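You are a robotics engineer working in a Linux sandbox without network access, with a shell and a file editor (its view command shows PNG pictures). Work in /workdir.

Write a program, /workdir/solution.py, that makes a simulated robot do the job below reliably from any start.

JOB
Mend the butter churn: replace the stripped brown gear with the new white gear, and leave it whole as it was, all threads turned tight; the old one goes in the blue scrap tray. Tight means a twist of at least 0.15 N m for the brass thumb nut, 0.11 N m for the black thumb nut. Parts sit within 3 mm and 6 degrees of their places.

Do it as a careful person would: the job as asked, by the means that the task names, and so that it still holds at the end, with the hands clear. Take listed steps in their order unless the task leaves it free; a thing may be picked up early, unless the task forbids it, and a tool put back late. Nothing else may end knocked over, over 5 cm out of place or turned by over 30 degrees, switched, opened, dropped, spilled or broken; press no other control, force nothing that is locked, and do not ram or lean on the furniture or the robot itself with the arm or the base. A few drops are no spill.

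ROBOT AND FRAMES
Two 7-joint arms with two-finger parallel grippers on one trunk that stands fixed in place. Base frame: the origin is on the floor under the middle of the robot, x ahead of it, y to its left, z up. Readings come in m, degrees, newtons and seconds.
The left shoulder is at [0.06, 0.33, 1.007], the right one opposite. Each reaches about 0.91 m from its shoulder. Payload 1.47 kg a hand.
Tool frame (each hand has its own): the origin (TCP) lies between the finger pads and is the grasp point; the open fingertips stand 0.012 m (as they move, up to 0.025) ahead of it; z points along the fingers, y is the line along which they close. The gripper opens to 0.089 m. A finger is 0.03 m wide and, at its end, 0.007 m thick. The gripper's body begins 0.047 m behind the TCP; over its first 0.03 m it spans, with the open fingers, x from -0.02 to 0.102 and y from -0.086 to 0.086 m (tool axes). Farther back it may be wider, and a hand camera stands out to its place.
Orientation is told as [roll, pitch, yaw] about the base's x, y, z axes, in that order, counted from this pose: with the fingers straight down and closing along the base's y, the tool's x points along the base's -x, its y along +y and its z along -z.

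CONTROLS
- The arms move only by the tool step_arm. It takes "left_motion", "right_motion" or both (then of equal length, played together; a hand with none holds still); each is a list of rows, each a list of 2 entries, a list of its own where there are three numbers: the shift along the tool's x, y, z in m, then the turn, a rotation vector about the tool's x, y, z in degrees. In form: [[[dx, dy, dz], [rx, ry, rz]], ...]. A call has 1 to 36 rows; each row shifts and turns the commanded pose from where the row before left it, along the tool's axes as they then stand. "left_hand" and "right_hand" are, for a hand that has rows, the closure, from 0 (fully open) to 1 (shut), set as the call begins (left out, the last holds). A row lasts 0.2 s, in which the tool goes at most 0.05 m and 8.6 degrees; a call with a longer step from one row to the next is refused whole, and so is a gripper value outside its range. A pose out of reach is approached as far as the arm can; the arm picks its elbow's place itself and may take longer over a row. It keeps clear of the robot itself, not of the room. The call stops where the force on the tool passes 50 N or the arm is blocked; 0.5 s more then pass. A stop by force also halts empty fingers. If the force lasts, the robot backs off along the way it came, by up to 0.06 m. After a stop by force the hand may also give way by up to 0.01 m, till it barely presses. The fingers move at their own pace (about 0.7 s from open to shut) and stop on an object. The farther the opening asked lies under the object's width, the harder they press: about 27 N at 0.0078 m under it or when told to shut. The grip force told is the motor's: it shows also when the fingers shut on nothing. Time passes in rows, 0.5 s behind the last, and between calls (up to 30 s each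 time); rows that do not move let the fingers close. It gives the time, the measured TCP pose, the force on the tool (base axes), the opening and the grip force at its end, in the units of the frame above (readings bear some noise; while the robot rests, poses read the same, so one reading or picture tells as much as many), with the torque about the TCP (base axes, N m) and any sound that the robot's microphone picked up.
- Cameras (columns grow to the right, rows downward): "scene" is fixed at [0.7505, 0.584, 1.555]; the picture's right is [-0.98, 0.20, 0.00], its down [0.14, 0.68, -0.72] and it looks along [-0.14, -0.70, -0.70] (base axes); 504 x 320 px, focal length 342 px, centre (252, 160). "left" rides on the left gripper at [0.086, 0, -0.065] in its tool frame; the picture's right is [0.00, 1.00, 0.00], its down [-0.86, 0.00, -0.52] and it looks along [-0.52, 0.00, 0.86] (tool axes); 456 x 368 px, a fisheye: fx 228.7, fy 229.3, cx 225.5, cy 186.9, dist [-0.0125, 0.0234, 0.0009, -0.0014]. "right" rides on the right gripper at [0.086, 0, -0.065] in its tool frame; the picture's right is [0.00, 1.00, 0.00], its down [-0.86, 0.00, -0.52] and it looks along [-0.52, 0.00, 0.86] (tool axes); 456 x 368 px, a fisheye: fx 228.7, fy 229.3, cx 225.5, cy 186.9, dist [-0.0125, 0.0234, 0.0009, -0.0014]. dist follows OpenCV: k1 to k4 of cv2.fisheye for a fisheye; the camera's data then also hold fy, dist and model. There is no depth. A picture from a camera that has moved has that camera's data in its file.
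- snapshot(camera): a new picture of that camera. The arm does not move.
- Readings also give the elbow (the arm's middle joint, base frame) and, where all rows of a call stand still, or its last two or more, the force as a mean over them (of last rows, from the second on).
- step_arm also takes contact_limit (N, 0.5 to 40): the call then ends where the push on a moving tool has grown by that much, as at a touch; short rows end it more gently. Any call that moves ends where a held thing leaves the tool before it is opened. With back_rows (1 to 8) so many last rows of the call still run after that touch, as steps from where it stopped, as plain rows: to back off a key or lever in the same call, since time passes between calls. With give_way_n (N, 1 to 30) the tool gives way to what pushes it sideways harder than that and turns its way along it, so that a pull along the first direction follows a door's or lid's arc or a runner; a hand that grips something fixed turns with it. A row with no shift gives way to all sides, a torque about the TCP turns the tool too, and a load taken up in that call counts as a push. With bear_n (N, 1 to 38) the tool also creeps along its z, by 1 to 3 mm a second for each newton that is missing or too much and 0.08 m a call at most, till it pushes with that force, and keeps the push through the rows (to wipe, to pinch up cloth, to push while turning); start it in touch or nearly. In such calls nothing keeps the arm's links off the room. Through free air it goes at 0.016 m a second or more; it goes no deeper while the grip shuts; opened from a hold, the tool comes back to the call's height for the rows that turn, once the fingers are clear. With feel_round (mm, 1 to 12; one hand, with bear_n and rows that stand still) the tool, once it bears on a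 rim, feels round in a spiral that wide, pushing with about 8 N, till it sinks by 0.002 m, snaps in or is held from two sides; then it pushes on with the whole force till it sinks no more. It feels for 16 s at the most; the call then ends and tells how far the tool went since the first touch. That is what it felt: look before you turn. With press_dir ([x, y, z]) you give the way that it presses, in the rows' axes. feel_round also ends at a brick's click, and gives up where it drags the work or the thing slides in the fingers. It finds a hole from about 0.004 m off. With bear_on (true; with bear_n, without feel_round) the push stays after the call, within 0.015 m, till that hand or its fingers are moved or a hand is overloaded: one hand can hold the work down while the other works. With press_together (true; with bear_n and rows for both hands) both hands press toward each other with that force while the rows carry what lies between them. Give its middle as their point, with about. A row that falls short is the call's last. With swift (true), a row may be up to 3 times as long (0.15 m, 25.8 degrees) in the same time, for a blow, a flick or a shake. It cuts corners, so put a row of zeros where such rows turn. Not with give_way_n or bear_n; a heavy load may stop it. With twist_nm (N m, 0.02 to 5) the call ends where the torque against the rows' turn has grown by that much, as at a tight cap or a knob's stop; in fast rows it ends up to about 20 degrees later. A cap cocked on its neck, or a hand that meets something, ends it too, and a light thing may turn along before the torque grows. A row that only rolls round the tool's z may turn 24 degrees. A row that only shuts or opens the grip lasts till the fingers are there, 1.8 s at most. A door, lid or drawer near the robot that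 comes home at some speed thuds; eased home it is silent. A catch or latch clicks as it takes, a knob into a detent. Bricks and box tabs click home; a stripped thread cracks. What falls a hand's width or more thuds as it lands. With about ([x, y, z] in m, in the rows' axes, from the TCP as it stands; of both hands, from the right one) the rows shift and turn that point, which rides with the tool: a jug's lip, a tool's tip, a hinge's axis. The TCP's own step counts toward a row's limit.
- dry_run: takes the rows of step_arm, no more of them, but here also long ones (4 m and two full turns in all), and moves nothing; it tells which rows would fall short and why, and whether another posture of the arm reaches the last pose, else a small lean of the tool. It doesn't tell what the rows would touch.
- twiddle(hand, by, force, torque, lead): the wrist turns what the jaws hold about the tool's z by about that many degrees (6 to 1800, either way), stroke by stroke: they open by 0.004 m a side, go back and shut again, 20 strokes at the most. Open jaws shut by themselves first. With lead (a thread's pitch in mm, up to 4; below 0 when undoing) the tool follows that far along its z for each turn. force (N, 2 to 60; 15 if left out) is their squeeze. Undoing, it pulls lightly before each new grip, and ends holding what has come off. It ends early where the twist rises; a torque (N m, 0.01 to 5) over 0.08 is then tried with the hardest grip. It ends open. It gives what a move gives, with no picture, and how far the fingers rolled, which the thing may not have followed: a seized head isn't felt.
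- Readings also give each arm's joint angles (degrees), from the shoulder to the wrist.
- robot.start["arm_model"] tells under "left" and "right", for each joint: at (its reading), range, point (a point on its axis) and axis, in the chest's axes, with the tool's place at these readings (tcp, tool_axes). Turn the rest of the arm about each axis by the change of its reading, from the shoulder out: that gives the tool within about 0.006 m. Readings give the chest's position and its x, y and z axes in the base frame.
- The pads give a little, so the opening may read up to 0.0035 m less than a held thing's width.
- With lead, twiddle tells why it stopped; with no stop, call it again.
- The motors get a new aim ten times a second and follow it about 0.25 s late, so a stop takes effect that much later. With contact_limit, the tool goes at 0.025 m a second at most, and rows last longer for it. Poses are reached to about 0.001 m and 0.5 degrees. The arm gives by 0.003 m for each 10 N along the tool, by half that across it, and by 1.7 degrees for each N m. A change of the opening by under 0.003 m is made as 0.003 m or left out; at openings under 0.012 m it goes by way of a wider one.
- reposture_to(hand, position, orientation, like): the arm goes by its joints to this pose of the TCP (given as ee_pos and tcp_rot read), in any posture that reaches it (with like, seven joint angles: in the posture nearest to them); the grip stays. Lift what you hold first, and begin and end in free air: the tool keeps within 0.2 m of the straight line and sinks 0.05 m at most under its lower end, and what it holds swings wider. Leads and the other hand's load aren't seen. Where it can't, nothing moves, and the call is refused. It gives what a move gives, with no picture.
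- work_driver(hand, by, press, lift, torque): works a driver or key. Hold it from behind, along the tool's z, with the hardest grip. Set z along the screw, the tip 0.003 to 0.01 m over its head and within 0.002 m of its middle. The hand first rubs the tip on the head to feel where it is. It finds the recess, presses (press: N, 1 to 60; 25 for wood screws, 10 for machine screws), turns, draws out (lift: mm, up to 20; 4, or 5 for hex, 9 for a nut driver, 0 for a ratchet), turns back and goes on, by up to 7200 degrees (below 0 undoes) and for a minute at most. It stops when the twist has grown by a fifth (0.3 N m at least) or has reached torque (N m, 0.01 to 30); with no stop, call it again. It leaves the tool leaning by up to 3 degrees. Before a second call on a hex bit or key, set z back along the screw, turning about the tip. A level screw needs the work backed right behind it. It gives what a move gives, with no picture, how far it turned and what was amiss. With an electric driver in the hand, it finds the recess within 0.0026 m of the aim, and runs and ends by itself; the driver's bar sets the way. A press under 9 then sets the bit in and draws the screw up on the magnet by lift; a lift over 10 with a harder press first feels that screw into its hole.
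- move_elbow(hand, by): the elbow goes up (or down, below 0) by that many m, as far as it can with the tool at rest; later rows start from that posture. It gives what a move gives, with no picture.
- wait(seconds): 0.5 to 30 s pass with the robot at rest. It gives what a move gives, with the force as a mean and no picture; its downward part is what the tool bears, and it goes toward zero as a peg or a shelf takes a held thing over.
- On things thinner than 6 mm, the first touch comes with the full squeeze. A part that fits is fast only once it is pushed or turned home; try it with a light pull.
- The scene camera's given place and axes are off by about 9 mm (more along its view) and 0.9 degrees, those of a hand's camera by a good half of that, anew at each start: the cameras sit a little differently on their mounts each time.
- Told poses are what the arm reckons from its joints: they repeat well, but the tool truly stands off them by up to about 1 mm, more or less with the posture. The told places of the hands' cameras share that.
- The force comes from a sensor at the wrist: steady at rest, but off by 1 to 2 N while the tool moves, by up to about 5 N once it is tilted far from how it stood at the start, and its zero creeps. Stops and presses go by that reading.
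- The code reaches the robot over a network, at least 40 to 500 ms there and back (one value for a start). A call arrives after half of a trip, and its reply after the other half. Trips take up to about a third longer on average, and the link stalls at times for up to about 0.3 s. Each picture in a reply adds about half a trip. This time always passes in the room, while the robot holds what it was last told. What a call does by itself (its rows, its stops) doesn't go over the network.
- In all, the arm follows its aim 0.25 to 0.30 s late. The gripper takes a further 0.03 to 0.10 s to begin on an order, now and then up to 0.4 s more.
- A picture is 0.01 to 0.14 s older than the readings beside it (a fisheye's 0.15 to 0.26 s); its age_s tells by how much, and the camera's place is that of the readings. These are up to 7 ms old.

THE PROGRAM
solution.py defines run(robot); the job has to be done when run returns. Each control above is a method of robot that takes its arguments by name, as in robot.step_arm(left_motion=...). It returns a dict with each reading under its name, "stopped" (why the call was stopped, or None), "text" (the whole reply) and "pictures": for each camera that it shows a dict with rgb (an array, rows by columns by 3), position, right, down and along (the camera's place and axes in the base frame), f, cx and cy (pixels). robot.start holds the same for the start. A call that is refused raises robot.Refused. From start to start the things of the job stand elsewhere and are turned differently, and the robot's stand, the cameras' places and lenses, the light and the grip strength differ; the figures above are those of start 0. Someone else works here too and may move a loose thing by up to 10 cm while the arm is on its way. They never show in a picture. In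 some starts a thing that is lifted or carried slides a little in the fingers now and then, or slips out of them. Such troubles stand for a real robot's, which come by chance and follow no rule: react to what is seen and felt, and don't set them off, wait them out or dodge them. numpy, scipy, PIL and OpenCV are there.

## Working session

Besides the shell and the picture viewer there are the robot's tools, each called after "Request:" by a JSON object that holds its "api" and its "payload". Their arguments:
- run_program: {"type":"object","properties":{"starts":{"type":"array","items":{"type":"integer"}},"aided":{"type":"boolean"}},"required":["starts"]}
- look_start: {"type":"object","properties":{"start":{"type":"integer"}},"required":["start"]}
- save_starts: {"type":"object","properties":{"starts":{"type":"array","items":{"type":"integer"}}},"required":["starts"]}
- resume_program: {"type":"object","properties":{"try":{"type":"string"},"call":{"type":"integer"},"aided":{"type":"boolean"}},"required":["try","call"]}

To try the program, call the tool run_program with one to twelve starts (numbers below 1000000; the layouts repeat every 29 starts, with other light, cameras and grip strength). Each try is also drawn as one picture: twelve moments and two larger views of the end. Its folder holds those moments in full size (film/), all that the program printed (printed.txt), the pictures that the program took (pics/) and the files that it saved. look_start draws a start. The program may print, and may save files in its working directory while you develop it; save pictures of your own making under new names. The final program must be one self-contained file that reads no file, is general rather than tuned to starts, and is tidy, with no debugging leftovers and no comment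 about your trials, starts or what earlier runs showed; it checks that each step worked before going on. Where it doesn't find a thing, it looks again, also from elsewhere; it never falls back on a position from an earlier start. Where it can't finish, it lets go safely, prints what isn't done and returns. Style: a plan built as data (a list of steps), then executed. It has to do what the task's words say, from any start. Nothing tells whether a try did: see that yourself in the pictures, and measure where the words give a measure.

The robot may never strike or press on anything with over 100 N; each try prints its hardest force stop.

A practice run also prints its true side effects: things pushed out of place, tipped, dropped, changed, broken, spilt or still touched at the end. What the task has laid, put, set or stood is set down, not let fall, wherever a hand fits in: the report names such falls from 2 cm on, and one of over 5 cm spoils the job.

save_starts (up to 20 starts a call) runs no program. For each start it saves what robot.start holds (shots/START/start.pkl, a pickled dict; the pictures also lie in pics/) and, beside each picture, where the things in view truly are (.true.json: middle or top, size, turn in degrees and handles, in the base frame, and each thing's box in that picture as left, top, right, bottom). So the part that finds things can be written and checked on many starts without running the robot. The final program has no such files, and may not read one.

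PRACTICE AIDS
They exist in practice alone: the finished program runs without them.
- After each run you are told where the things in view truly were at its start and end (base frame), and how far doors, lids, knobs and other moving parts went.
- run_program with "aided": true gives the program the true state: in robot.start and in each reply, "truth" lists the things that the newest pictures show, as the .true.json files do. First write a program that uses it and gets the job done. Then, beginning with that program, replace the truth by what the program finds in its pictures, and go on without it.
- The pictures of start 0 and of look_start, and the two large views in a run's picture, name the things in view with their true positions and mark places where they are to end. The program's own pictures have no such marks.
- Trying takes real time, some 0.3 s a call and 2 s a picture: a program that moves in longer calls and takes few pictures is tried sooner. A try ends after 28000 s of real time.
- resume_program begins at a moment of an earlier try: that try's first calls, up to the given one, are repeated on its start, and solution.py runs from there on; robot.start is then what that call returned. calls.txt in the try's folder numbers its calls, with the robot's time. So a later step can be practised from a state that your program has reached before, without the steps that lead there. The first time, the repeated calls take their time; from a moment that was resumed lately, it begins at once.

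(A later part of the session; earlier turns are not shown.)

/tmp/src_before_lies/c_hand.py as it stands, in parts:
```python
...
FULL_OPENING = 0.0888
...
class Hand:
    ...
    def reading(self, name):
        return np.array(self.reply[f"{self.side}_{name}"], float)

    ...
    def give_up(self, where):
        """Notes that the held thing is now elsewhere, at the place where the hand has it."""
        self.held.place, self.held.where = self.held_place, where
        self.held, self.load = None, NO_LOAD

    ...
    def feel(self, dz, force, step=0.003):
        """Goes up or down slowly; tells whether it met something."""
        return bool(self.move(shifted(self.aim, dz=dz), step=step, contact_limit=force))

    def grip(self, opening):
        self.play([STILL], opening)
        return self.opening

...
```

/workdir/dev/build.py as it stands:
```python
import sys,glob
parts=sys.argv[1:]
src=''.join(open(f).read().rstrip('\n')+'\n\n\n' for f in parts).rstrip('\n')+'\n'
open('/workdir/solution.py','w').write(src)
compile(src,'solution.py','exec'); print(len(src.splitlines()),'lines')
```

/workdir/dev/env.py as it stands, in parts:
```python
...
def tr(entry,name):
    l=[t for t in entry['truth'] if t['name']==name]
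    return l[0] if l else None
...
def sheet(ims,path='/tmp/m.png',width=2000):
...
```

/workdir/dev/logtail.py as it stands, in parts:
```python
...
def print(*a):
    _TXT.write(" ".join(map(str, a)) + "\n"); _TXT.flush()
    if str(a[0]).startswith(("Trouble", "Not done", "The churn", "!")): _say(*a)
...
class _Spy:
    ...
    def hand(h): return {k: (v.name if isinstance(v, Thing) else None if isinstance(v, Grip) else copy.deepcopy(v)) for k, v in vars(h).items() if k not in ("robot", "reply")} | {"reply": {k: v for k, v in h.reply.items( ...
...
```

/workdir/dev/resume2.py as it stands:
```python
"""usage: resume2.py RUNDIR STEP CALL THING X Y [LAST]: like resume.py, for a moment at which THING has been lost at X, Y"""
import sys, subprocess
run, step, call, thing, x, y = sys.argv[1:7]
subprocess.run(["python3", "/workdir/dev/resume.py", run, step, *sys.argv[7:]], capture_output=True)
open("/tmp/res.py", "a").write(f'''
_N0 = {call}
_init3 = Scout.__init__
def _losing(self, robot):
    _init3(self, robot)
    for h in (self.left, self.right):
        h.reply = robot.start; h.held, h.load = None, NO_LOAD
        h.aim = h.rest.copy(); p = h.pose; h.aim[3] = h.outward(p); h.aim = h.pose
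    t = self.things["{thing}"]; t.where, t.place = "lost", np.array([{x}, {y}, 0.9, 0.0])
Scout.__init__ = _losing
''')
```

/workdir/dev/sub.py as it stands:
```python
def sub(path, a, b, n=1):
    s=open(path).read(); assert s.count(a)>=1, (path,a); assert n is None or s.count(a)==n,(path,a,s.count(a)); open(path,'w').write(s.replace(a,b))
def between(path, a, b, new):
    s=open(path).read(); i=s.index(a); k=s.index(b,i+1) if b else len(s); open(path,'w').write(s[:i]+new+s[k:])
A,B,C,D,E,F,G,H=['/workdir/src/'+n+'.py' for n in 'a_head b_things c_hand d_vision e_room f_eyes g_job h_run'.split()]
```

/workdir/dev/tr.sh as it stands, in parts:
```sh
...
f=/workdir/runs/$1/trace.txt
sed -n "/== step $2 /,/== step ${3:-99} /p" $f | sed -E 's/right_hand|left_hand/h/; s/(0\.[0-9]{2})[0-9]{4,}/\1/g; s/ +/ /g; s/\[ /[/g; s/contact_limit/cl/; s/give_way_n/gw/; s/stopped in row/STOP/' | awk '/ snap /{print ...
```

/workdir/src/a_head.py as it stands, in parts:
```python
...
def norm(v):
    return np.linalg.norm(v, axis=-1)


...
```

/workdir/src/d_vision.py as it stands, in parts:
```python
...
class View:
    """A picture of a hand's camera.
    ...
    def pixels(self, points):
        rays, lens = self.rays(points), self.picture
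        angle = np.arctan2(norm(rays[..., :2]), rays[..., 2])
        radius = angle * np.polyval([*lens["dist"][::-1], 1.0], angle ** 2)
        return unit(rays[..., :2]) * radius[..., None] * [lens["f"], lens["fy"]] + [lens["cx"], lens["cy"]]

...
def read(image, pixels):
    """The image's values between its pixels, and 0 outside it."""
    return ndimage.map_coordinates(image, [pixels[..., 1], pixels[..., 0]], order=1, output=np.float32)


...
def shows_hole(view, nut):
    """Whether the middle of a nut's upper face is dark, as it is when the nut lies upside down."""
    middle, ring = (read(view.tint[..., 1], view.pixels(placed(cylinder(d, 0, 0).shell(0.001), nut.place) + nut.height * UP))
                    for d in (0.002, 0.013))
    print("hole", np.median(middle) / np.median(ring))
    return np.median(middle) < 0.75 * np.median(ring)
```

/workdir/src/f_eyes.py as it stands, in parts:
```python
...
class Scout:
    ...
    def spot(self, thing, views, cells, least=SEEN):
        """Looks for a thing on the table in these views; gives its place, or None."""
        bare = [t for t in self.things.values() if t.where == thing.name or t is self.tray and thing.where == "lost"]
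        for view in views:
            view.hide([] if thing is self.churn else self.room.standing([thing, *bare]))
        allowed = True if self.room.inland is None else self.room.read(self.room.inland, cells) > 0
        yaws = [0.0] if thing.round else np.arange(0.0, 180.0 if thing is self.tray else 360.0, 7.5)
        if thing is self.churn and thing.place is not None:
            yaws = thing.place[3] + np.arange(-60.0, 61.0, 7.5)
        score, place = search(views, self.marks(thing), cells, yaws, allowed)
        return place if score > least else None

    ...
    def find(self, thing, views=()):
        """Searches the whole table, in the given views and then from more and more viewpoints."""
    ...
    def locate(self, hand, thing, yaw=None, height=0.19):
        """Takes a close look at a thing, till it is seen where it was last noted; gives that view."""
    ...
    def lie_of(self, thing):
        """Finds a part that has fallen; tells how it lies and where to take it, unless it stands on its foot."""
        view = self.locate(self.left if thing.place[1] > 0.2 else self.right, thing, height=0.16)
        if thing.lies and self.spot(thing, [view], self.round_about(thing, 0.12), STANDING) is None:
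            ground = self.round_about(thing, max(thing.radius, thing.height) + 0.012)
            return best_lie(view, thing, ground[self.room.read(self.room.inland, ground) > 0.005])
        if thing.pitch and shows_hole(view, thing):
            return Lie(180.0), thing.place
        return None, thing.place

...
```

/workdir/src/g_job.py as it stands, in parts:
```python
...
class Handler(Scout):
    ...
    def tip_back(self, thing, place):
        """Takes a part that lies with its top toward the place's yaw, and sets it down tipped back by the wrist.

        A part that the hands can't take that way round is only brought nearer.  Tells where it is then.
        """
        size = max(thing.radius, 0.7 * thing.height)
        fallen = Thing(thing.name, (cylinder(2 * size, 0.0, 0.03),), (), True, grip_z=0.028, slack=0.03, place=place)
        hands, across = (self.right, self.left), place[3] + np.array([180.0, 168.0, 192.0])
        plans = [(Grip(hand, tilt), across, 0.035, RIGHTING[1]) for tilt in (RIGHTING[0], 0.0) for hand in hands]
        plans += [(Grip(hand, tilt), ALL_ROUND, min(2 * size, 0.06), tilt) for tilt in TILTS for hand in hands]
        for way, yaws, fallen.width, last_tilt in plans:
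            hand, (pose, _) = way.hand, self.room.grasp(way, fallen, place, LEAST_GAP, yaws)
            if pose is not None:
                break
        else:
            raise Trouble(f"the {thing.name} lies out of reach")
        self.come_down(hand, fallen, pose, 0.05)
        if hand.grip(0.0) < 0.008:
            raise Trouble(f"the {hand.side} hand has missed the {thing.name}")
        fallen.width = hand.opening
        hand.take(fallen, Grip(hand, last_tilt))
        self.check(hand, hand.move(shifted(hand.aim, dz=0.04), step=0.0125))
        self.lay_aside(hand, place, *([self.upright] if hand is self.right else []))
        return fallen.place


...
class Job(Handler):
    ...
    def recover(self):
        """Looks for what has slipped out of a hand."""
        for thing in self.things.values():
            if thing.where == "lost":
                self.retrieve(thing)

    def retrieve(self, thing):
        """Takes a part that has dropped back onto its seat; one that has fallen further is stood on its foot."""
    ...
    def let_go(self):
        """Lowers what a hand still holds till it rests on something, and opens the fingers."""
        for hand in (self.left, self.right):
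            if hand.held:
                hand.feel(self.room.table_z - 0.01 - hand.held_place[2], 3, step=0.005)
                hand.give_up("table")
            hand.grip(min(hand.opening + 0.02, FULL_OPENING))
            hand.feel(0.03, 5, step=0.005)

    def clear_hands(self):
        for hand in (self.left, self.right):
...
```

```bash
cd /workdir && sed -E 's/right_hand|left_hand/h/; s/ +/ /g' runs/040_start94/trace.txt | grep -vE "search|fit|note" | cut -c1-150 | grep -vE "snap" | head -50; cat > /tmp/a.py <<'EOF'
exec(open('/workdir/dev/env.py').read())
d=pickle.load(open('runs/%s/log.pkl'%sys.argv[1],'rb'))
ims=[]
for e in d['log']:
    if 'lie_of' not in e['who']: continue
    t=tr(e,sys.argv[2]); print(e['n'],t)
    if not t: continue
    k=int(sys.argv[3]) if len(sys.argv)>3 else 40
    v=View(e['pic'],e['mount']); c=v.pixels(np.array(t['centre'])).astype(int)
    ims.append(cv2.resize(np.ascontiguousarray(e['pic']['rgb'][max(c[1]-k,0):c[1]+k,max(c[0]-k,0):c[0]+k,::-1]),None,fx=160/k,fy=160/k,interpolation=cv2.INTER_CUBIC))
sheet(ims)
EOF
cp /tmp/a.py dev/lies.py; python3 dev/lies.py 040_start94 'black thumb nut'
```

```text
#83 t196 r locate>go>move 9r {} p[ 0.5467 -0.3724 0.8428] r[ 0. -0.3 175. ] F[-0.2 0.1 -0.1] T[-0.01 -0.03 0. ] w0.0512 j3 1.8 
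lie (np.float32(0.82429034), Lie(tip=90.0, spin=0.0, grip=(0.0, 0.0, 0.008)), array([ 0.6406, -0.3844, 0.7402, 90. ]))
#85 t198 r come_down>go>move 10r {'h': 0.42567567567567566} p[ 0.6402 -0.3836 0.8182] r[ 0.2 0. 119.9] F[-0.1 -0.1 -0.1] T[0. 0. 0.] w0.0512 j3 -6.7 
#86 t201 r tip_back>come_down>move 11r {'contact_limit': 5} p[ 0.641 -0.3844 0.7686] r[ 0.1 0. 120. ] F[-0.2 0. -0.1] T[-0.01 -0.02 0. ] w0.0512 j3 -6
#87 t202 r retrieve>tip_back>grip 1r {'h': 1.0} p[ 0.6411 -0.3843 0.7686] r[ 0.1 0. 120. ] F[-0.1 0. 0.1] T[ 0. -0.03 0. ] w0.0288 j3 -6.2 
#88 t204 r retrieve>tip_back>move 4r {} p[ 0.6407 -0.384 0.8084] r[ 0.1 0.1 120. ] F[ 0.2 0.2 -0.2] T[-0.04 0.03 0. ] w0.0288 j3 -6.8 
#89 t206 r put>go>move 9r {} p[ 0.6404 -0.4145 0.815 ] r[ -0.1 0.1 169.9] F[ 0.1 0.3 -0.5] T[-0.06 0.01 0. ] w0.0288 j3 1.9 
#90 t210 r put>feel>move 14r {'contact_limit': 3} p[ 0.6404 -0.4146 0.7685] r[ -0.1 0.1 169.8] F[-0.6 0. 0.3] T[ 0. -0.05 0. ] w0.0288 j3 1.7 stopped 
#91 t211 r put>release>grip 1r {'h': 0.38288288288288286} p[ 0.6404 -0.4146 0.7685] r[ -0.1 0.1 169.8] F[-0.3 0. -0.1] T[ 0. -0.05 0. ] w0.0544 j3 1.7
#92 t212 r put>release>move 2r {} p[ 0.6396 -0.4145 0.8136] r[ -0.1 0.1 169.8] F[ 0. 0.1 -0.4] T[-0.02 0.01 0. ] w0.0544 j3 1.8 
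#93 t214 r locate>go>move 6r {} p[ 0.5552 -0.4024 0.8435] r[ -0.1 0.2 171.5] F[-0.1 0. 0.2] T[-0.01 -0.01 0. ] w0.0544 j3 2.2 
lie (np.float32(0.8313527), Lie(tip=90.0, spin=0.0, grip=(0.0, 0.0, 0.008)), array([ 0.6395, -0.4151, 0.7402, 144. ]))
#95 t220 r come_down>go>move 24r {'h': 0.3130630630630631} p[ 0.6277 -0.4096 0.8178] r[ 0. -14.7 -24. ] F[-0.3 0.2 -0.2] T[-0.04 -0.06 0. ] w0.0611 j3
#96 t223 r tip_back>come_down>move 11r {'contact_limit': 5} p[ 0.6393 -0.415 0.7694] r[ 0. -14.7 -24.1] F[-0.1 0.2 -0.2] T[-0.03 -0.02 0. ] w0.0611 j3
#97 t224 r retrieve>tip_back>grip 1r {'h': 1.0} p[ 0.6393 -0.415 0.7695] r[ 0. -14.7 -24.1] F[-0.4 0.3 0. ] T[-0.05 -0.05 0. ] w0.0275 j3 18.1 
#98 t225 r retrieve>tip_back>move 4r {} p[ 0.6393 -0.4155 0.8094] r[ 0. -14.9 -24. ] F[ 0.1 0. -0.2] T[-0.01 0.01 0. ] w0.0275 j3 21.7 
#99 t231 r put>go>move 25r {} p[ 0.6404 -0.4148 0.8151] r[ 0.3 60. 170.4] F[ 0.1 0.3 -0.4] T[-0.04 -0.03 -0.03] w0.0252 j3 -1.2 
#100 t235 r put>feel>move 14r {'contact_limit': 3} p[ 0.641 -0.4155 0.7658] r[ 0.3 60. 170.5] F[ 0.2 0.1 -0.2] T[-0.03 -0.05 -0.01] w0.0252 j3 -1.2 st
#101 t236 r put>release>grip 1r {'h': 0.3975225225225225} p[ 0.641 -0.4155 0.7658] r[ 0.3 60. 170.5] F[ 0.1 0. -0.6] T[-0.03 -0.07 0.01] w0.0531 j3 -1
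#102 t237 r put>release>move 2r {} p[ 0.6016 -0.4077 0.7882] r[ 0.3 60. 170.5] F[ 0.1 -0.1 -0.3] T[-0.02 -0.03 0.01] w0.0531 j3 -1.1 
#103 t240 r locate>go>move 11r {} p[ 0.5553 -0.4025 0.8433] r[ -0.2 0.2 171.8] F[-0.3 -0.1 0.1] T[ 0.02 -0.04 0. ] w0.0531 j3 -6.9 
hole 0.20040454
#105 t242 r come_down>go>move 7r {'h': 0.3130630630630631} p[ 0.6626 -0.4182 0.8179] r[ 0.1 -14.8 158.4] F[ 0.1 -0.3 -0.1] T[ 0.03 0.02 -0.01] w0.0611
#106 t245 r tip_back>come_down>move 11r {'contact_limit': 5} p[ 0.6512 -0.4132 0.7693] r[ 0.1 -14.9 158.5] F[-0.2 -0.3 0.3] T[ 0.03 -0.04 -0.02] w0.06
#107 t247 r retrieve>tip_back>grip 1r {'h': 1.0} p[ 0.6511 -0.4136 0.7692] r[ 0.1 -14.9 158.4] F[-0.3 -0.2 0. ] T[ 0.02 -0.03 -0.01] w0.0239 j3 -6.6 
#108 t248 r retrieve>tip_back>move 4r {} p[ 0.6507 -0.4135 0.8095] r[ 0.1 -14.9 158.4] F[-0.3 -0.3 0.1] T[ 0.03 -0.06 -0.02] w0.0239 j3 -6.8 
#109 t251 r put>go>move 12r {} p[ 0.6554 -0.4151 0.8147] r[ -0.3 60. 169.7] F[-0.1 0.2 -0.3] T[-0.03 -0.02 -0.02] w0.0239 j3 8.2 
#110 t255 r put>feel>move 14r {'contact_limit': 3} p[ 0.6559 -0.4155 0.7658] r[ -0.3 59.9 169.7] F[0.2 0.3 0. ] T[-0.04 -0.05 -0.03] w0.0239 j3 7.4 st
#111 t256 r put>release>grip 1r {'h': 0.4380630630630631} p[ 0.6559 -0.4155 0.7657] r[ -0.3 59.9 169.7] F[-0.2 0.3 -0.4] T[-0.04 -0.06 -0.03] w0.05 j3
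#112 t257 r put>release>move 2r {} p[ 0.6168 -0.4085 0.7884] r[ -0.3 59.9 169.7] F[ 0. 0.2 -0.3] T[-0.03 -0.04 -0.02] w0.05 j3 7.9 
#113 t260 r locate>go>move 11r {} p[ 0.571 -0.4036 0.8438] r[ 0. 0. 172.1] F[ 0. 0.3 -0.2] T[-0.05 0. 0. ] w0.05 j3 -19.3 
#115 t262 r locate>go>move 4r {} p[ 0.5904 -0.3964 0.8432] r[ 0. 0. 173.1] F[0. 0.3 0. ] T[-0.06 0. 0. ] w0.05 j3 -18.3 
lie (np.float32(0.82867026), Lie(tip=90.0, spin=0.0, grip=(0.0, 0.0, 0.008)), array([ 0.6747, -0.4071, 0.7402, 174. ]))
#117 t264 r come_down>go>move 6r {'h': 0.3130630630630631} p[ 0.6869 -0.4112 0.8181] r[ 0. -15.2 161.9] F[0. 0.1 0.1] T[-0.02 0. 0. ] w0.0611 j3 -15.4
#118 t267 r tip_back>come_down>move 12r {'contact_limit': 5} p[ 0.6747 -0.4069 0.7687] r[ 0. -15.2 161.9] F[ 0.2 -0.2 0.2] T[ 0.02 0.02 -0.01] w0.0611
#119 t268 r retrieve>tip_back>grip 1r {'h': 1.0} p[ 0.6747 -0.407 0.7689] r[ 0. -15.1 161.9] F[ 0. -0.1 0. ] T[ 0.02 0. -0.01] w0.0252 j3 -15.1 
#120 t270 r retrieve>tip_back>move 4r {} p[ 0.6749 -0.4072 0.8095] r[ 0. -15.2 161.9] F[-0.1 -0.1 -0.2] T[ 0. -0.01 -0.01] w0.0252 j3 -15.3 
#121 t273 r put>go>move 12r {} p[ 0.67 -0.4148 0.8144] r[ 0.2 59.9 170.2] F[-0.3 0.3 -0.6] T[-0.04 -0.07 -0.02] w0.0252 j3 19.1 
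#122 t277 r put>feel>move 14r {'contact_limit': 3} p[ 0.6709 -0.4152 0.7658] r[ 0.2 59.9 170.1] F[ 0. 0.3 -0.1] T[-0.04 -0.04 -0.03] w0.0252 j3 18.6 s
#123 t278 r put>release>grip 1r {'h': 0.42342342342342354} p[ 0.6709 -0.4152 0.7658] r[ 0.2 59.9 170.1] F[ 0.1 0.2 -0.6] T[-0.04 -0.06 -0.02] w0.0508 
#124 t279 r put>release>move 2r {} p[ 0.6316 -0.408 0.7878] r[ 0.1 59.9 170. ] F[-0.1 0.2 -0.6] T[-0.04 -0.08 -0.02] w0.0508 j3 19.6 
#125 t282 r locate>go>move 11r {} p[ 0.5861 -0.4039 0.8432] r[ 0. -0.2 172.1] F[ 0.1 0.5 -0.1] T[-0.08 0.01 0. ] w0.0508 j3 -32.7 
hole 0.9875117
== step 3 remove ('black nut',)
The churn is mended.
84 {'name': 'black thumb nut', 'centre': [0.642, -0.383, 0.752], 'size': [0.025, 0.025, 0.016], 'yaw': 175.0, 'tilt': 87, 'foot_top_z': [0.736, 0.768]}
94 {'name': 'black thumb nut', 'centre': [0.641, -0.414, 0.752], 'size': [0.025, 0.025, 0.016], 'yaw': -135.0, 'tilt': 87, 'foot_top_z': [0.736, 0.768]}
104 {'name': 'black thumb nut', 'centre': [0.651, -0.412, 0.748], 'size': [0.025, 0.025, 0.016], 'yaw': 157.0, 'tilt': 180, 'foot_top_z': [0.74, 0.756]}
114 {'name': 'black thumb nut', 'centre': [0.676, -0.406, 0.752], 'size': [0.025, 0.025, 0.016], 'yaw': -96.0, 'tilt': 87, 'foot_top_z': [0.734, 0.77]}
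116 {'name': 'black thumb nut', 'centre': [0.676, -0.406, 0.752], 'size': [0.025, 0.025, 0.016], 'yaw': -96.0, 'tilt': 87, 'foot_top_z': [0.734, 0.77]}
126 {'name': 'black thumb nut', 'centre': [0.68, -0.417, 0.748], 'size': [0.025, 0.025, 0.016], 'yaw': -55.0, 'tilt': 0, 'foot_top_z': [0.74, 0.756]}
```

View /tmp/m.png

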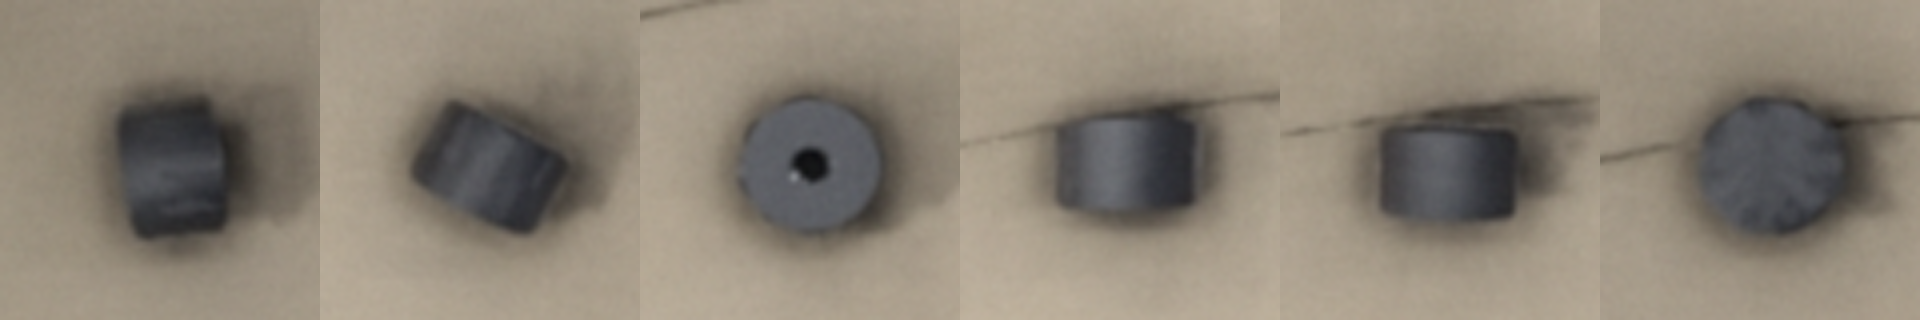

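```bash
cd /workdir && sed -i 's/return np.median(middle) < 0.75 \* np.median(ring)/return np.median(middle) < 0.6 * np.median(ring)/' src/d_vision.py && grep -A3 "! drop" runs/038_start93/trace.txt | grep -E "^#|drop" | cut -c1-90; grep -A3 "! drop white" runs/038_start90/trace.txt | cut -c1-90;  python3 dev/resume2.py 038_start93 4 101 "crank" 0.618 -0.183 4 && python3 dev/build.py src/*.py dev/logtail.py /tmp/res.py
```

```text
! drop black nut from [ 0.578 -0.312  0.865] off seat 0.134 to ([0.587, -0.319, 0.748], 0)
#83 t189 r put>check>grip 1r {'right_hand': 0.42567567567567566} p[ 0.5624 -0.3198  0.8681
#84 t191 r check>feel>move 7r {'contact_limit': 5} p[ 0.5623 -0.3197  0.899 ] r[  -0.2    
! drop crank from [ 0.618 -0.183  0.899] off seat 0.115 to ([0.657, -0.068, 0.751], 160)
#100 t218 r put>check>grip 1r {'right_hand': 0.3693693693693695} p[ 0.5997 -0.1501  0.8941
#101 t220 r check>feel>move 7r {'contact_limit': 5} p[ 0.6003 -0.15    0.9245] r[  -0.1   
! drop brown gear from [ 0.65  -0.214  0.958] off seat 0.07 to ([0.601, -0.254, 0.756], 10
#193 t427 r put>check>grip 1r {'right_hand': 0.4763513513513514} p[ 0.6392 -0.1715  0.982 
#194 t429 r check>feel>move 6r {'contact_limit': 5} p[ 0.6389 -0.1717  1.0128] r[  -0.2   
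! drop white gear from [ 0.752 -0.165  0.807] off seat 0.124 to ([0.809, -0.064, 0.756], 1
#253 t564 r put>check>grip 1r {'right_hand': 0.4763513513513514} p[ 0.7495 -0.2125  0.8426
#254 t567 r check>feel>move 7r {'contact_limit': 5} p[ 0.749  -0.2126  0.8726] r[  0.    7
Trouble at 'fit the white gear': the white gear has slipped out of the right hand
1690 lines
```

Request:
{"api": "resume_program", "payload": {"try": "038_start93", "call": 101, "aided": true}}

```text
start 93: the program ran to its end; ended at 307 s after 33 calls; force stops 0; side effects: none; picture: runs/041_start93/film.png
truly, at the start (base frame, m): butter churn middle [0.699, -0.197, 0.855], turned -87.0 degrees; new white gear middle [0.675, 0.093, 0.77], turned -60.0 degrees; gear cover middle [0.701, -0.236, 0.917], turned -87.0 degrees; churn crank middle [0.704, -0.293, 0.963], turned -87.0 degrees; brass thumb nut middle [0.699, -0.198, 0.929], turned -87.0 degrees; black thumb nut middle [0.702, -0.261, 0.969], turned -87.0 degrees; stripped brown gear middle [0.702, -0.261, 0.93], turned -87.0 degrees; churn scrap top [0.752, 0.402, 0.744], turned -91.0 degrees
truly, at the end (base frame, m): butter churn middle [0.699, -0.197, 0.855], turned -87.0 degrees; new white gear middle [0.675, 0.093, 0.77], turned -60.0 degrees; gear cover middle [0.701, -0.237, 0.917], turned -87.0 degrees; churn crank middle [0.608, -0.078, 0.753], turned 59.0 degrees; brass thumb nut middle [0.699, -0.199, 0.929], turned -87.0 degrees; black thumb nut middle [0.587, -0.319, 0.748], turned -174.0 degrees; stripped brown gear middle [0.702, -0.261, 0.93], turned -86.0 degrees; churn scrap top [0.752, 0.402, 0.744], turned -91.0 degrees
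Trouble at 'take off the crank': there is no room for the crank
Trouble at 'take off the crank': the right hand can't get a view of the crank
Trouble at 'take off the crank': the left hand can't get a view of the crank
Trouble at 'take off the crank': the left hand can't get a view of the crank
Trouble at 'take off the crank': the left hand can't get a view of the crank
Trouble at 'take off the crank': the left hand can't get a view of the crank
Trouble at 'set down what is held': there is no room for the crank
Not done: take off the crank
```

```bash
cd /workdir && sed -E 's/right_hand|left_hand/h/; s/ +/ /g' runs/041_start93/trace.txt | cut -c1-170 | sed -E 's/(snap [0-9]+ [^ ]+).*/\1/' | head -70; python3 dev/lies.py 041_start93 'churn crank' 100
```

```text
#102 t222 r locate>go>move 9r {} p[ 0.5614 -0.2066 0.8788] r[ 0. 12.1 -165.2] F[ 0.3 -0.1 0. ] T[0. 0.05 0. ] w0.0556 j3 15.9 
#103 snap 0 retrieve>lie_of>locate>snap
 search 0.59 [ 0.646 -0.101 0.7394 75. ]
 fit 0.51 [ 0.6445 -0.1021 0.7394 73.5501] 
 note crank [ 0.6445 -0.1021 0.7394 73.5501]
#104 t225 r locate>go>move 7r {} p[ 0.5816 -0.1023 0.8539] r[ -0.1 -0.2 -158.9] F[ 0.2 0.1 -0.1] T[-0.02 0.05 0. ] w0.0556 j3 18.0 
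#105 snap 1 retrieve>lie_of>locate>snap
 search 0.63 [ 0.6425 -0.1021 0.7394 67.5 ]
 fit 0.55 [ 0.6437 -0.1029 0.7394 72.9593] 
 note crank [ 0.6437 -0.1029 0.7394 72.9593]
 search 0.61 [ 0.6417 -0.1029 0.7394 67.5 ]
lie (np.float32(0.7160998), Lie(tip=160.0, spin=180.0, grip=(0.0, 0.0, 0.01)), array([ 0.6466, -0.0981, 0.7394, 72. ]))
#106 t231 r come_down>go>move 20r {'h': 0.031531531531531654} p[ 0.6494 -0.078 0.8126] r[ 0.2 24.3 80.1] F[0.1 0.1 0.2] T[-0.01 0.02 -0.01] w0.0856 j3 -9.6 
#107 t233 r tip_back>come_down>move 11r {'contact_limit': 5} p[ 0.6467 -0.0984 0.7669] r[-0.2 24.1 79.9] F[0.3 0.2 0.1] T[-0.05 0.05 -0.02] w0.0856 j3 -10.0 
#108 t235 r retrieve>tip_back>grip 1r {'h': 1.0} p[ 0.6464 -0.0976 0.7686] r[-0.1 23.9 80. ] F[0.3 1.9 2.4] T[-0.01 0.11 -0.05] w0.03 j3 -9.9 
#109 t236 r retrieve>tip_back>move 4r {} p[ 0.6464 -0.0979 0.8071] r[-0.1 24.1 80. ] F[-0.2 0.2 -0.7] T[-0.05 0.01 -0.01] w0.03 j3 -7.9 
#110 t242 r put>go>move 23r {} p[ 0.6099 -0.0705 0.8149] r[ -0.2 24.2 -149.9] F[ 0.1 0.3 -0.3] T[-0.04 0.01 0. ] w0.03 j3 14.5 
#111 t246 r put>feel>move 14r {'contact_limit': 3} p[ 0.6098 -0.0703 0.7683] r[ -0.2 24.1 -149.9] F[ 0.5 -0.1 0.3] T[-0.02 0.04 0.02] w0.03 j3 10.3 stopped in row 14 (rig
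#112 t247 r put>release>grip 1r {'h': 0.3693693693693695} p[ 0.6099 -0.0713 0.7683] r[ -0.2 24.1 -149.9] F[0.1 0. 0.1] T[-0.02 0.03 0.02] w0.0556 j3 10.4 
#113 t248 r put>release>move 2r {} p[ 0.5935 -0.0805 0.8096] r[ -0.2 24.1 -149.9] F[0.3 0. 0.3] T[-0.02 0.06 0.01] w0.0556 j3 14.4 
#114 t250 r locate>go>move 7r {} p[ 0.5215 -0.1081 0.8556] r[ 0.3 0.1 -154.8] F[ 0.3 -0.1 0.2] T[-0.01 0.06 0. ] w0.0556 j3 18.1 
#115 snap 2 retrieve>lie_of>locate>snap
 search 0.55 [ 0.614 -0.0658 0.7394 202.5 ]
 fit 0.55 [ 0.6147 -0.0676 0.7394 198.2659] 
 note crank [ 0.6147 -0.0676 0.7394 198.2659]
 search 0.54 [ 0.6147 -0.0656 0.7394 202.5 ]
lie (np.float32(0.75325936), Lie(tip=160.0, spin=180.0, grip=(0.0, 0.0, 0.01)), array([ 0.6108, -0.0699, 0.7394, 198. ]))
#116 t256 r come_down>go>move 24r {'h': 0.3130630630630631} p[ 0.5978 -0.0713 0.8168] r[ -0.1 -14.9 6.3] F[ 0.1 0. -0.1] T[-0.01 0.02 0. ] w0.0608 j3 35.4 
#117 t259 r tip_back>come_down>move 11r {'contact_limit': 5} p[ 0.6108 -0.0703 0.7692] r[ -0.1 -14.9 6.3] F[0.5 0. 0.4] T[-0.02 0.09 0.01] w0.0608 j3 30.6 
#118 t260 r retrieve>tip_back>grip 1r {'h': 1.0} p[ 0.6107 -0.07 0.7694] r[ -0.2 -14.9 6. ] F[ 0.2 -0.4 0.4] T[0. 0.03 0. ] w0.03 j3 30.5 
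#119 t262 r retrieve>tip_back>move 4r {} p[ 0.6106 -0.0702 0.8088] r[ -0.1 -15. 5.9] F[ 0.4 -0.1 -0.4] T[0.02 0.05 0.01] w0.03 j3 34.1 
Trouble at 'take off the crank': there is no room for the crank
#120 t267 r locate>go>move 15r {} p[ 0.4662 -0.2011 0.8505] r[ 11. 4.8 -86.8] F[ 0.4 0. -0.4] T[-0.04 0.05 0. ] w0.03 j3 36.2 
#121 snap 3 retrieve>lie_of>locate>snap
 search 0.13 [ 0.5307 -0.0516 0.7394 187.5 ]
#122 t272 r overview>go>move 15r {} p[ 0.57 -0.3302 1.1472] r[ 0.2 29.9 -179.8] F[ 0.4 -0.1 -0.4] T[-0.01 0.07 0.01] w0.03 j3 34.9 
#123 snap 4 locate>find>overview>snap
#124 t274 r overview>go>move 10r {} p[ 0.5696 -0.11 1.1471] r[ 0.1 30.3 -179.8] F[ 0.3 -0.2 -0.5] T[0. 0.05 0.02] w0.03 j3 66.2 
#125 snap 5 locate>find>overview>snap
 search 0.43 [ 1.21 0.355 0.7394 277.5 ]
 note crank [ 1.21 0.355 0.7394 277.5 ]
Trouble at 'take off the crank': the right hand can't get a view of the crank
Trouble at 'take off the crank': the left hand can't get a view of the crank
Trouble at 'take off the crank': the left hand can't get a view of the crank
Trouble at 'take off the crank': the left hand can't get a view of the crank
Trouble at 'take off the crank': the left hand can't get a view of the crank
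Trouble at 'set down what is held': there is no room for the crank
#126 t280 l attempt>let_go>grip 1r {'h': 0.0} p[0.3897 0.28 1.1268] r[ 0. 0.1 179.9] F[-0.1 0.2 -0.1] T[-0.04 -0.01 0.01] w0.0888 j3 0.3 
#127 t282 l let_go>feel>move 7r {'contact_limit': 5} p[0.3895 0.2801 1.1566] r[ 0. 0.1 179.9] F[-0.3 0.3 -0.2] T[-0.03 -0.02 -0.01] w0.0888 j3 0.4 
#128 t289 r let_go>feel>move 32r {'contact_limit': 3} p[ 0.569 -0.11 0.9872] r[ 0.1 30.3 -179.8] F[ 0.1 -0.2 -0.5] T[0.01 0.05 0.02] w0.03 j3 85.6 
#129 t296 r let_go>feel>move 32r {'contact_limit': 3} p[ 0.5703 -0.1105 0.8289] r[ 0. 30.4 -179.9] F[0.5 0. 0.1] T[-0.01 0.14 0.01] w0.03 j3 134.9 
#130 t299 r let_go>feel>move 14r {'contact_limit': 3} p[ 0.5703 -0.1094 0.7708] r[ -0.1 30.5 -179.9] F[-0.1 -0.1 0.8] T[0.01 0.09 0.03] w0.03 j3 148.7 stopped in row 14 (
#131 t300 r attempt>let_go>grip 1r {'h': 0.4369369369369369} p[ 0.5704 -0.1093 0.7709] r[ 0.1 30. -179.8] F[ 0.2 -0.2 0.4] T[0.01 0.08 0.03] w0.05 j3 148.5 
#132 t302 r let_go>feel>move 7r {'contact_limit': 5} p[ 0.57 -0.1097 0.8005] r[ 0.1 30. -179.8] F[ 0.4 -0.3 0. ] T[0.01 0.06 0.02] w0.05 j3 142.0 
#133 t304 l clear_hands>go>move 3r {} p[0.3894 0.2805 1.1265] r[ 0. 0. 179.9] F[-0.3 0.2 -0.3] T[-0.04 -0.03 0.01] w0.0888 j3 0.4 
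#134 t307 r clear_hands>go>move 14r {} p[ 0.3894 -0.2799 1.1262] r[ 0. -0.1 179.7] F[ 0.4 -0.1 -0.2] T[-0.01 0.08 0. ] w0.05 j3 27.5 
Not done: take off the crank
103 {'name': 'churn crank', 'centre': [0.657, -0.068, 0.751], 'size': [0.092, 0.03, 0.045], 'yaw': 71.0, 'tilt': 160, 'foot_top_z': [0.715, 0.788]}
105 {'name': 'churn crank', 'centre': [0.657, -0.068, 0.751], 'size': [0.092, 0.03, 0.045], 'yaw': 71.0, 'tilt': 160, 'foot_top_z': [0.715, 0.788]}
115 {'name': 'churn crank', 'centre': [0.581, -0.081, 0.751], 'size': [0.092, 0.03, 0.045], 'yaw': -160.0, 'tilt': 160, 'foot_top_z': [0.714, 0.789]}
121 {'name': 'churn crank', 'centre': [0.458, -0.166, 0.842], 'size': [0.092, 0.03, 0.045], 'yaw': 120.0, 'tilt': 138, 'foot_top_z': [0.794, 0.89]}
123 {'name': 'churn crank', 'centre': [0.605, -0.322, 1.156], 'size': [0.092, 0.03, 0.045], 'yaw': 34.0, 'tilt': 114, 'foot_top_z': [1.103, 1.209]}
125 {'name': 'churn crank', 'centre': [0.604, -0.102, 1.156], 'size': [0.092, 0.03, 0.045], 'yaw': 34.0, 'tilt': 114, 'foot_top_z': [1.103, 1.209]}
```

View /tmp/m.png

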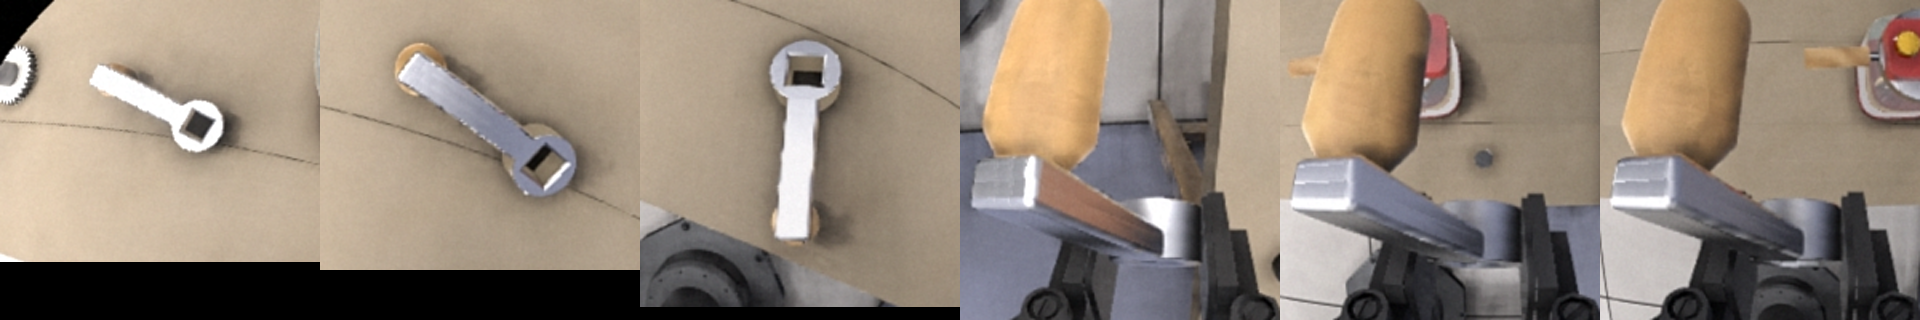

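```bash
cd /workdir && python3 - <<'EOF'
exec(open('dev/sub.py').read())
sub(G,'''        size = max(thing.radius, 0.7 * thing.height)
''','''        size = min(max(thing.radius, 0.7 * thing.height), 0.035)
''')
sub(G,'''            if thing.where == "lost":
                self.retrieve(thing)
''','''            if thing.where == "lost":
                self.let_go()
                self.retrieve(thing)
''')
sub(G,'''                hand.give_up("table")
            hand.grip(min(hand.opening + 0.02, FULL_OPENING))
            hand.feel(0.03, 5, step=0.005)
''','''                hand.give_up("table")
            if hand.reading("grip_force") > 5:
                hand.grip(hand.opening + 0.02)
                hand.feel(0.03, 5, step=0.005)
''')
sub(F,'''        view = self.locate(self.left if thing.place[1] > 0.2 else self.right, thing, height=0.16)
''','''        try:
            view = self.locate(self.left if thing.place[1] > 0.2 else self.right, thing, height=0.16)
        except Trouble:
            self.find(thing)
            raise
''')
sub(F,'''        allowed = True if self.room.inland is None else self.room.read(self.room.inland, cells) > 0
''','''        allowed = np.min([norm(cells - hand.shoulder) for hand in (self.left, self.right)], 0) < 1.1
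        if self.room.inland is not None:
            allowed &= self.room.read(self.room.inland, cells) > 0
''')
EOF
python3 dev/resume2.py 038_start93 4 101 "crank" 0.618 -0.183 4 && python3 dev/build.py src/*.py dev/logtail.py /tmp/res.py
```

```text
1698 lines
```

Request:
{"api": "resume_program", "payload": {"try": "038_start93", "call": 101, "aided": true}}

```text
start 93: the program ran to its end; ended at 362 s after 58 calls; force stops 0; side effects: none; picture: runs/042_start93/film.png
truly, at the start (base frame, m): butter churn middle [0.699, -0.197, 0.855], turned -87.0 degrees; new white gear middle [0.675, 0.093, 0.77], turned -60.0 degrees; gear cover middle [0.701, -0.236, 0.917], turned -87.0 degrees; churn crank middle [0.704, -0.293, 0.963], turned -87.0 degrees; brass thumb nut middle [0.699, -0.198, 0.929], turned -87.0 degrees; black thumb nut middle [0.702, -0.261, 0.969], turned -87.0 degrees; stripped brown gear middle [0.702, -0.261, 0.93], turned -87.0 degrees; churn scrap top [0.752, 0.402, 0.744], turned -91.0 degrees
truly, at the end (base frame, m): butter churn middle [0.699, -0.197, 0.855], turned -87.0 degrees; new white gear middle [0.675, 0.093, 0.77], turned -60.0 degrees; gear cover middle [0.701, -0.237, 0.917], turned -87.0 degrees; churn crank middle [0.551, -0.041, 0.753], turned -9.0 degrees; brass thumb nut middle [0.699, -0.199, 0.929], turned -87.0 degrees; black thumb nut middle [0.587, -0.319, 0.748], turned -174.0 degrees; stripped brown gear middle [0.702, -0.261, 0.93], turned -86.0 degrees; churn scrap top [0.752, 0.402, 0.744], turned -91.0 degrees
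Trouble at 'take off the crank': the right hand was stopped: stopped in row 23 (right hand): the arm was blocked (forearm on something outside); the commanded pose is now the measured one
Trouble at 'take off the crank': the right hand was stopped: stopped in row 18 (right hand): the arm was blocked; the commanded pose is now the measured one
Trouble at 'take off the crank': something is in the way of the fingers at the crank
Trouble at 'take off the crank': something is in the way of the fingers at the crank
Trouble at 'take off the crank': something is in the way of the fingers at the crank
Trouble at 'take off the crank': something is in the way of the fingers at the crank
Trouble at 'take the hands away': the right hand was stopped: stopped in row 10 (right hand): the arm was blocked (forearm on something outside); the commanded pose is now the measured one
Not done: take off the crank
```

```bash
cd /workdir && sed -E 's/right_hand|left_hand/h/; s/ +/ /g' runs/042_start93/trace.txt | grep -vE "search|fit|note" | cut -c1-150 | sed -E 's/(snap [0-9]+ [^ ]+).*/\1/' | sed -n 15,62p; python3 dev/lies.py 042_start93 'churn crank' 100 | cut -c1-130
```

```text
#115 snap 2 retrieve>lie_of>locate>snap
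lie (np.float32(0.7426827), Lie(tip=160.0, spin=180.0, grip=(0.0, 0.0, 0.01)), array([ 0.5973, -0.0243, 0.7394, 198. ]))
#116 t255 r come_down>go>move 23r {'h': 0.3130630630630631} p[ 0.5841 -0.026 0.8168] r[ 0. -14.9 6.1] F[ 0.2 -0.1 -0.1] T[0. 0.04 0.01] w0.0608 j3 40.
#117 t258 r tip_back>come_down>move 11r {'contact_limit': 5} p[ 0.5977 -0.0247 0.7688] r[ 0. -14.9 6.1] F[ 0.2 -0.2 0. ] T[0.01 0.04 0.01] w0.0608 j3 
#118 t259 r retrieve>tip_back>grip 1r {'h': 1.0} p[ 0.5976 -0.0247 0.7688] r[ -0.1 -14.9 6.1] F[ 0.2 -0.3 0.1] T[0.01 0.06 0.01] w0.03 j3 36.9 
#119 t260 r retrieve>tip_back>move 4r {} p[ 0.5975 -0.0239 0.8087] r[ 0. -14.9 6.1] F[ 0.2 0. -0.6] T[0.01 0.01 0. ] w0.03 j3 40.4 
#120 t266 r put>go>move 23r {} p[ 0.5939 -0.022 0.8166] r[ 10.7 57.7 -137.4] F[ 0.4 -0.1 -0.4] T[-0.05 0.04 0.05] w0.03 j3 52.5 stopped in row 23 (rig
Trouble at 'take off the crank': the right hand was stopped: stopped in row 23 (right hand): the arm was blocked (forearm on something outside); the c
#121 t270 r let_go>feel>move 12r {'contact_limit': 3} p[ 0.5938 -0.0219 0.7673] r[ 10.8 57.8 -137.3] F[ 0.3 -0.7 0.8] T[-0.04 0.07 0.07] w0.03 j3 50.2
#122 t270 r recover>let_go>grip 1r {'h': 0.4369369369369369} p[ 0.5938 -0.0219 0.7673] r[ 10.8 57.8 -137.3] F[ 0.5 -0.1 0.4] T[-0.04 0.08 0.06] w0.05 
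#123 t272 r let_go>feel>move 7r {'contact_limit': 5} p[ 0.5935 -0.0213 0.7969] r[ 10.7 57.7 -137.3] F[ 0.3 -0.2 0.1] T[-0.02 0.03 0.06] w0.05 j3 52.3 
#124 t276 r locate>go>move 11r {} p[ 0.5132 -0.063 0.8551] r[ -0.2 0.1 -150.5] F[ 0.5 -0.2 0.2] T[0.01 0.08 0. ] w0.05 j3 55.9 
#125 snap 3 retrieve>lie_of>locate>snap
#126 t278 r locate>go>move 5r {} p[ 0.5467 -0.0334 0.8552] r[ -0.2 0.2 -151. ] F[ 0.1 -0.2 -0.1] T[0.03 0.02 0. ] w0.05 j3 51.2 
#127 snap 4 retrieve>lie_of>locate>snap
lie (np.float32(0.6363836), Lie(tip=90.0, spin=-90.0, grip=(0.067, 0.0, 0.03)), array([ 0.5987, 0.0606, 0.7394, 192. ]))
#128 t284 r come_down>go>move 22r {'h': 0.3130630630630631} p[0.5862 0.0607 0.8172] r[ -0.2 -15. 0. ] F[0.3 0. 0. ] T[-0.01 0.05 0. ] w0.0612 j3 59.6 
#129 t286 r tip_back>come_down>move 11r {'contact_limit': 5} p[0.5987 0.0601 0.7684] r[ -0.2 -14.9 -0.1] F[ 0.3 -0.2 0.4] T[0.02 0.07 0.01] w0.0612 j3
#130 t288 r retrieve>tip_back>grip 1r {'h': 1.0} p[0.5987 0.06 0.7684] r[ -0.2 -14.9 -0.1] F[ 0.5 -0.2 0.4] T[0.03 0.1 0.01] w0.0208 j3 56.6 
#131 t289 r retrieve>tip_back>move 4r {} p[0.599 0.06 0.809] r[ -0.1 -14.9 0. ] F[ 0.1 0. -0.6] T[0.01 0.04 0. ] w0.0208 j3 58.9 
#132 t293 r put>go>move 22r {} p[0.5918 0.004 0.8166] r[ 35.5 36.4 -101. ] F[-0.4 -1.7 -0.6] T[0.07 0.02 0.14] w0.0208 j3 60.4 stopped in row 18 (righ
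Trouble at 'take off the crank': the right hand was stopped: stopped in row 18 (right hand): the arm was blocked; the commanded pose is now the measur
#133 t294 r let_go>feel>move 12r {'contact_limit': 3} p[0.5943 0.0015 0.8095] r[ 35.6 35.8 -100.9] F[ 0.4 -0.2 -0.3] T[-0.02 0.06 0.06] w0.0208 j3 59.
#134 t296 r recover>let_go>grip 1r {'h': 0.5405405405405406} p[0.5933 0.0011 0.8097] r[ 35.7 35.7 -100.7] F[ 0.5 -0.3 0.2] T[0. 0.07 0.07] w0.0408 j3 
#135 t298 r let_go>feel>move 7r {'contact_limit': 5} p[ 0.5941 -0.0001 0.8397] r[ 35.8 35.6 -100.7] F[ 0.4 -0.3 0. ] T[0. 0.04 0.06] w0.0408 j3 61.2 
#136 t300 r locate>go>move 11r {} p[ 0.5564 -0.0338 0.8561] r[ 0.1 -0.1 -151.5] F[ 0.4 -0.2 0.2] T[0.02 0.07 0. ] w0.0408 j3 66.0 
#137 snap 5 retrieve>lie_of>locate>snap
#138 t302 r locate>go>move 5r {} p[ 0.4959 -0.0669 0.8545] r[ 0.3 0. -146.8] F[ 0.5 0. -0.1] T[-0.01 0.08 -0.01] w0.0408 j3 74.3 
#139 snap 6 retrieve>lie_of>locate>snap
lie (np.float32(0.4356508), Lie(tip=90.0, spin=90.0, grip=(0.067, 0.0, 0.03)), array([ 0.5965, -0.0605, 0.7394, 252. ]))
#140 t309 r come_down>go>move 23r {'h': 0.3130630630630631} p[ 0.5901 -0.0721 0.8175] r[ -0.1 -15. 59.9] F[ 0.4 -0.1 0.3] T[-0.02 0.08 0.02] w0.0608 j
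#141 t312 r tip_back>come_down>move 12r {'contact_limit': 5} p[ 0.5974 -0.0584 0.7742] r[ -0.1 -15.4 60. ] F[0.4 0. 0.6] T[-0.01 0.1 0.03] w0.0608 j3 
#142 t313 r tip_back>come_down>move 2r {} p[ 0.5904 -0.0698 0.8221] r[ -0.2 -15.4 60. ] F[ 0.5 -0.1 0.1] T[-0.01 0.09 0.02] w0.0608 j3 42.2 
Trouble at 'take off the crank': something is in the way of the fingers at the crank
#143 t318 r locate>go>move 23r {} p[ 0.4868 -0.0662 0.8555] r[ 0. -0.1 -145.6] F[ 0.7 -0.2 -0.2] T[0.01 0.14 0. ] w0.0608 j3 75.7 
#144 snap 7 retrieve>lie_of>locate>snap
lie (np.float32(0.47465563), Lie(tip=90.0, spin=90.0, grip=(0.067, 0.0, 0.03)), array([ 0.596 , -0.0575, 0.7394, 258. ]))
#145 t324 r come_down>go>move 22r {'h': 0.3130630630630631} p[ 0.5912 -0.0699 0.8175] r[ -0.1 -14.7 66.1] F[ 0.4 -0.2 -0.2] T[0.02 0.08 0.02] w0.0608 
#146 t327 r tip_back>come_down>move 12r {'contact_limit': 5} p[ 0.5976 -0.0569 0.7746] r[ -0.1 -15. 66.1] F[ 0.6 -0.2 0.3] T[0.01 0.09 0.01] w0.0608 j
#147 t328 r tip_back>come_down>move 2r {} p[ 0.5916 -0.0693 0.8224] r[ -0.1 -14.9 66.1] F[ 0.7 -0.2 -0.2] T[0. 0.12 0.02] w0.0608 j3 43.2 
Trouble at 'take off the crank': something is in the way of the fingers at the crank
#148 t333 r locate>go>move 22r {} p[ 0.4862 -0.0663 0.856 ] r[ 0. 0.1 -145.6] F[ 0.7 -0.2 -0.1] T[ 0.02 0.13 -0.01] w0.0608 j3 75.6 
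#149 snap 8 retrieve>lie_of>locate>snap
lie (np.float32(0.4803042), Lie(tip=90.0, spin=90.0, grip=(0.067, 0.0, 0.03)), array([ 0.5954, -0.0583, 0.7394, 258. ]))
#150 t339 r come_down>go>move 22r {'h': 0.3130630630630631} p[ 0.5914 -0.0689 0.8175] r[ -0.3 -14.9 66.1] F[ 0.5 -0.2 0.1] T[0.01 0.09 0.02] w0.0608 j
#151 t342 r tip_back>come_down>move 11r {'contact_limit': 5} p[ 0.5975 -0.0569 0.7746] r[ -0.3 -15.3 66.1] F[ 0.5 -0.2 0.6] T[0.03 0.11 0.02] w0.0608 
#152 t343 r tip_back>come_down>move 2r {} p[ 0.5917 -0.0687 0.8228] r[ -0.4 -15.3 66.1] F[ 0.4 -0.3 0. ] T[0.03 0.09 0.02] w0.0608 j3 43.4 
Trouble at 'take off the crank': something is in the way of the fingers at the crank
103 {'name': 'churn crank', 'centre': [0.657, -0.068, 0.751], 'size': [0.092, 0.03, 0.045], 'yaw': 71.0, 'tilt': 160, 'foot_top_z'
105 {'name': 'churn crank', 'centre': [0.657, -0.068, 0.751], 'size': [0.092, 0.03, 0.045], 'yaw': 71.0, 'tilt': 160, 'foot_top_z'
115 {'name': 'churn crank', 'centre': [0.567, -0.035, 0.751], 'size': [0.092, 0.03, 0.045], 'yaw': -159.0, 'tilt': 160, 'foot_top_
125 {'name': 'churn crank', 'centre': [0.614, 0.022, 0.753], 'size': [0.092, 0.03, 0.045], 'yaw': 99.0, 'tilt': 90, 'foot_top_z': 
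127 {'name': 'churn crank', 'centre': [0.614, 0.022, 0.753], 'size': [0.092, 0.03, 0.045], 'yaw': 99.0, 'tilt': 90, 'foot_top_z': 
137 {'name': 'churn crank', 'centre': [0.551, -0.039, 0.753], 'size': [0.092, 0.03, 0.045], 'yaw': -11.0, 'tilt': 90, 'foot_top_z'
139 {'name': 'churn crank', 'centre': [0.551, -0.039, 0.753], 'size': [0.092, 0.03, 0.045], 'yaw': -11.0, 'tilt': 90, 'foot_top_z'
144 {'name': 'churn crank', 'centre': [0.551, -0.04, 0.753], 'size': [0.092, 0.03, 0.045], 'yaw': -10.0, 'tilt': 90, 'foot_top_z':
149 {'name': 'churn crank', 'centre': [0.551, -0.04, 0.753], 'size': [0.092, 0.03, 0.045], 'yaw': -10.0, 'tilt': 90, 'foot_top_z':
154 {'name': 'churn crank', 'centre': [0.551, -0.041, 0.753], 'size': [0.092, 0.03, 0.045], 'yaw': -9.0, 'tilt': 90, 'foot_top_z':
```

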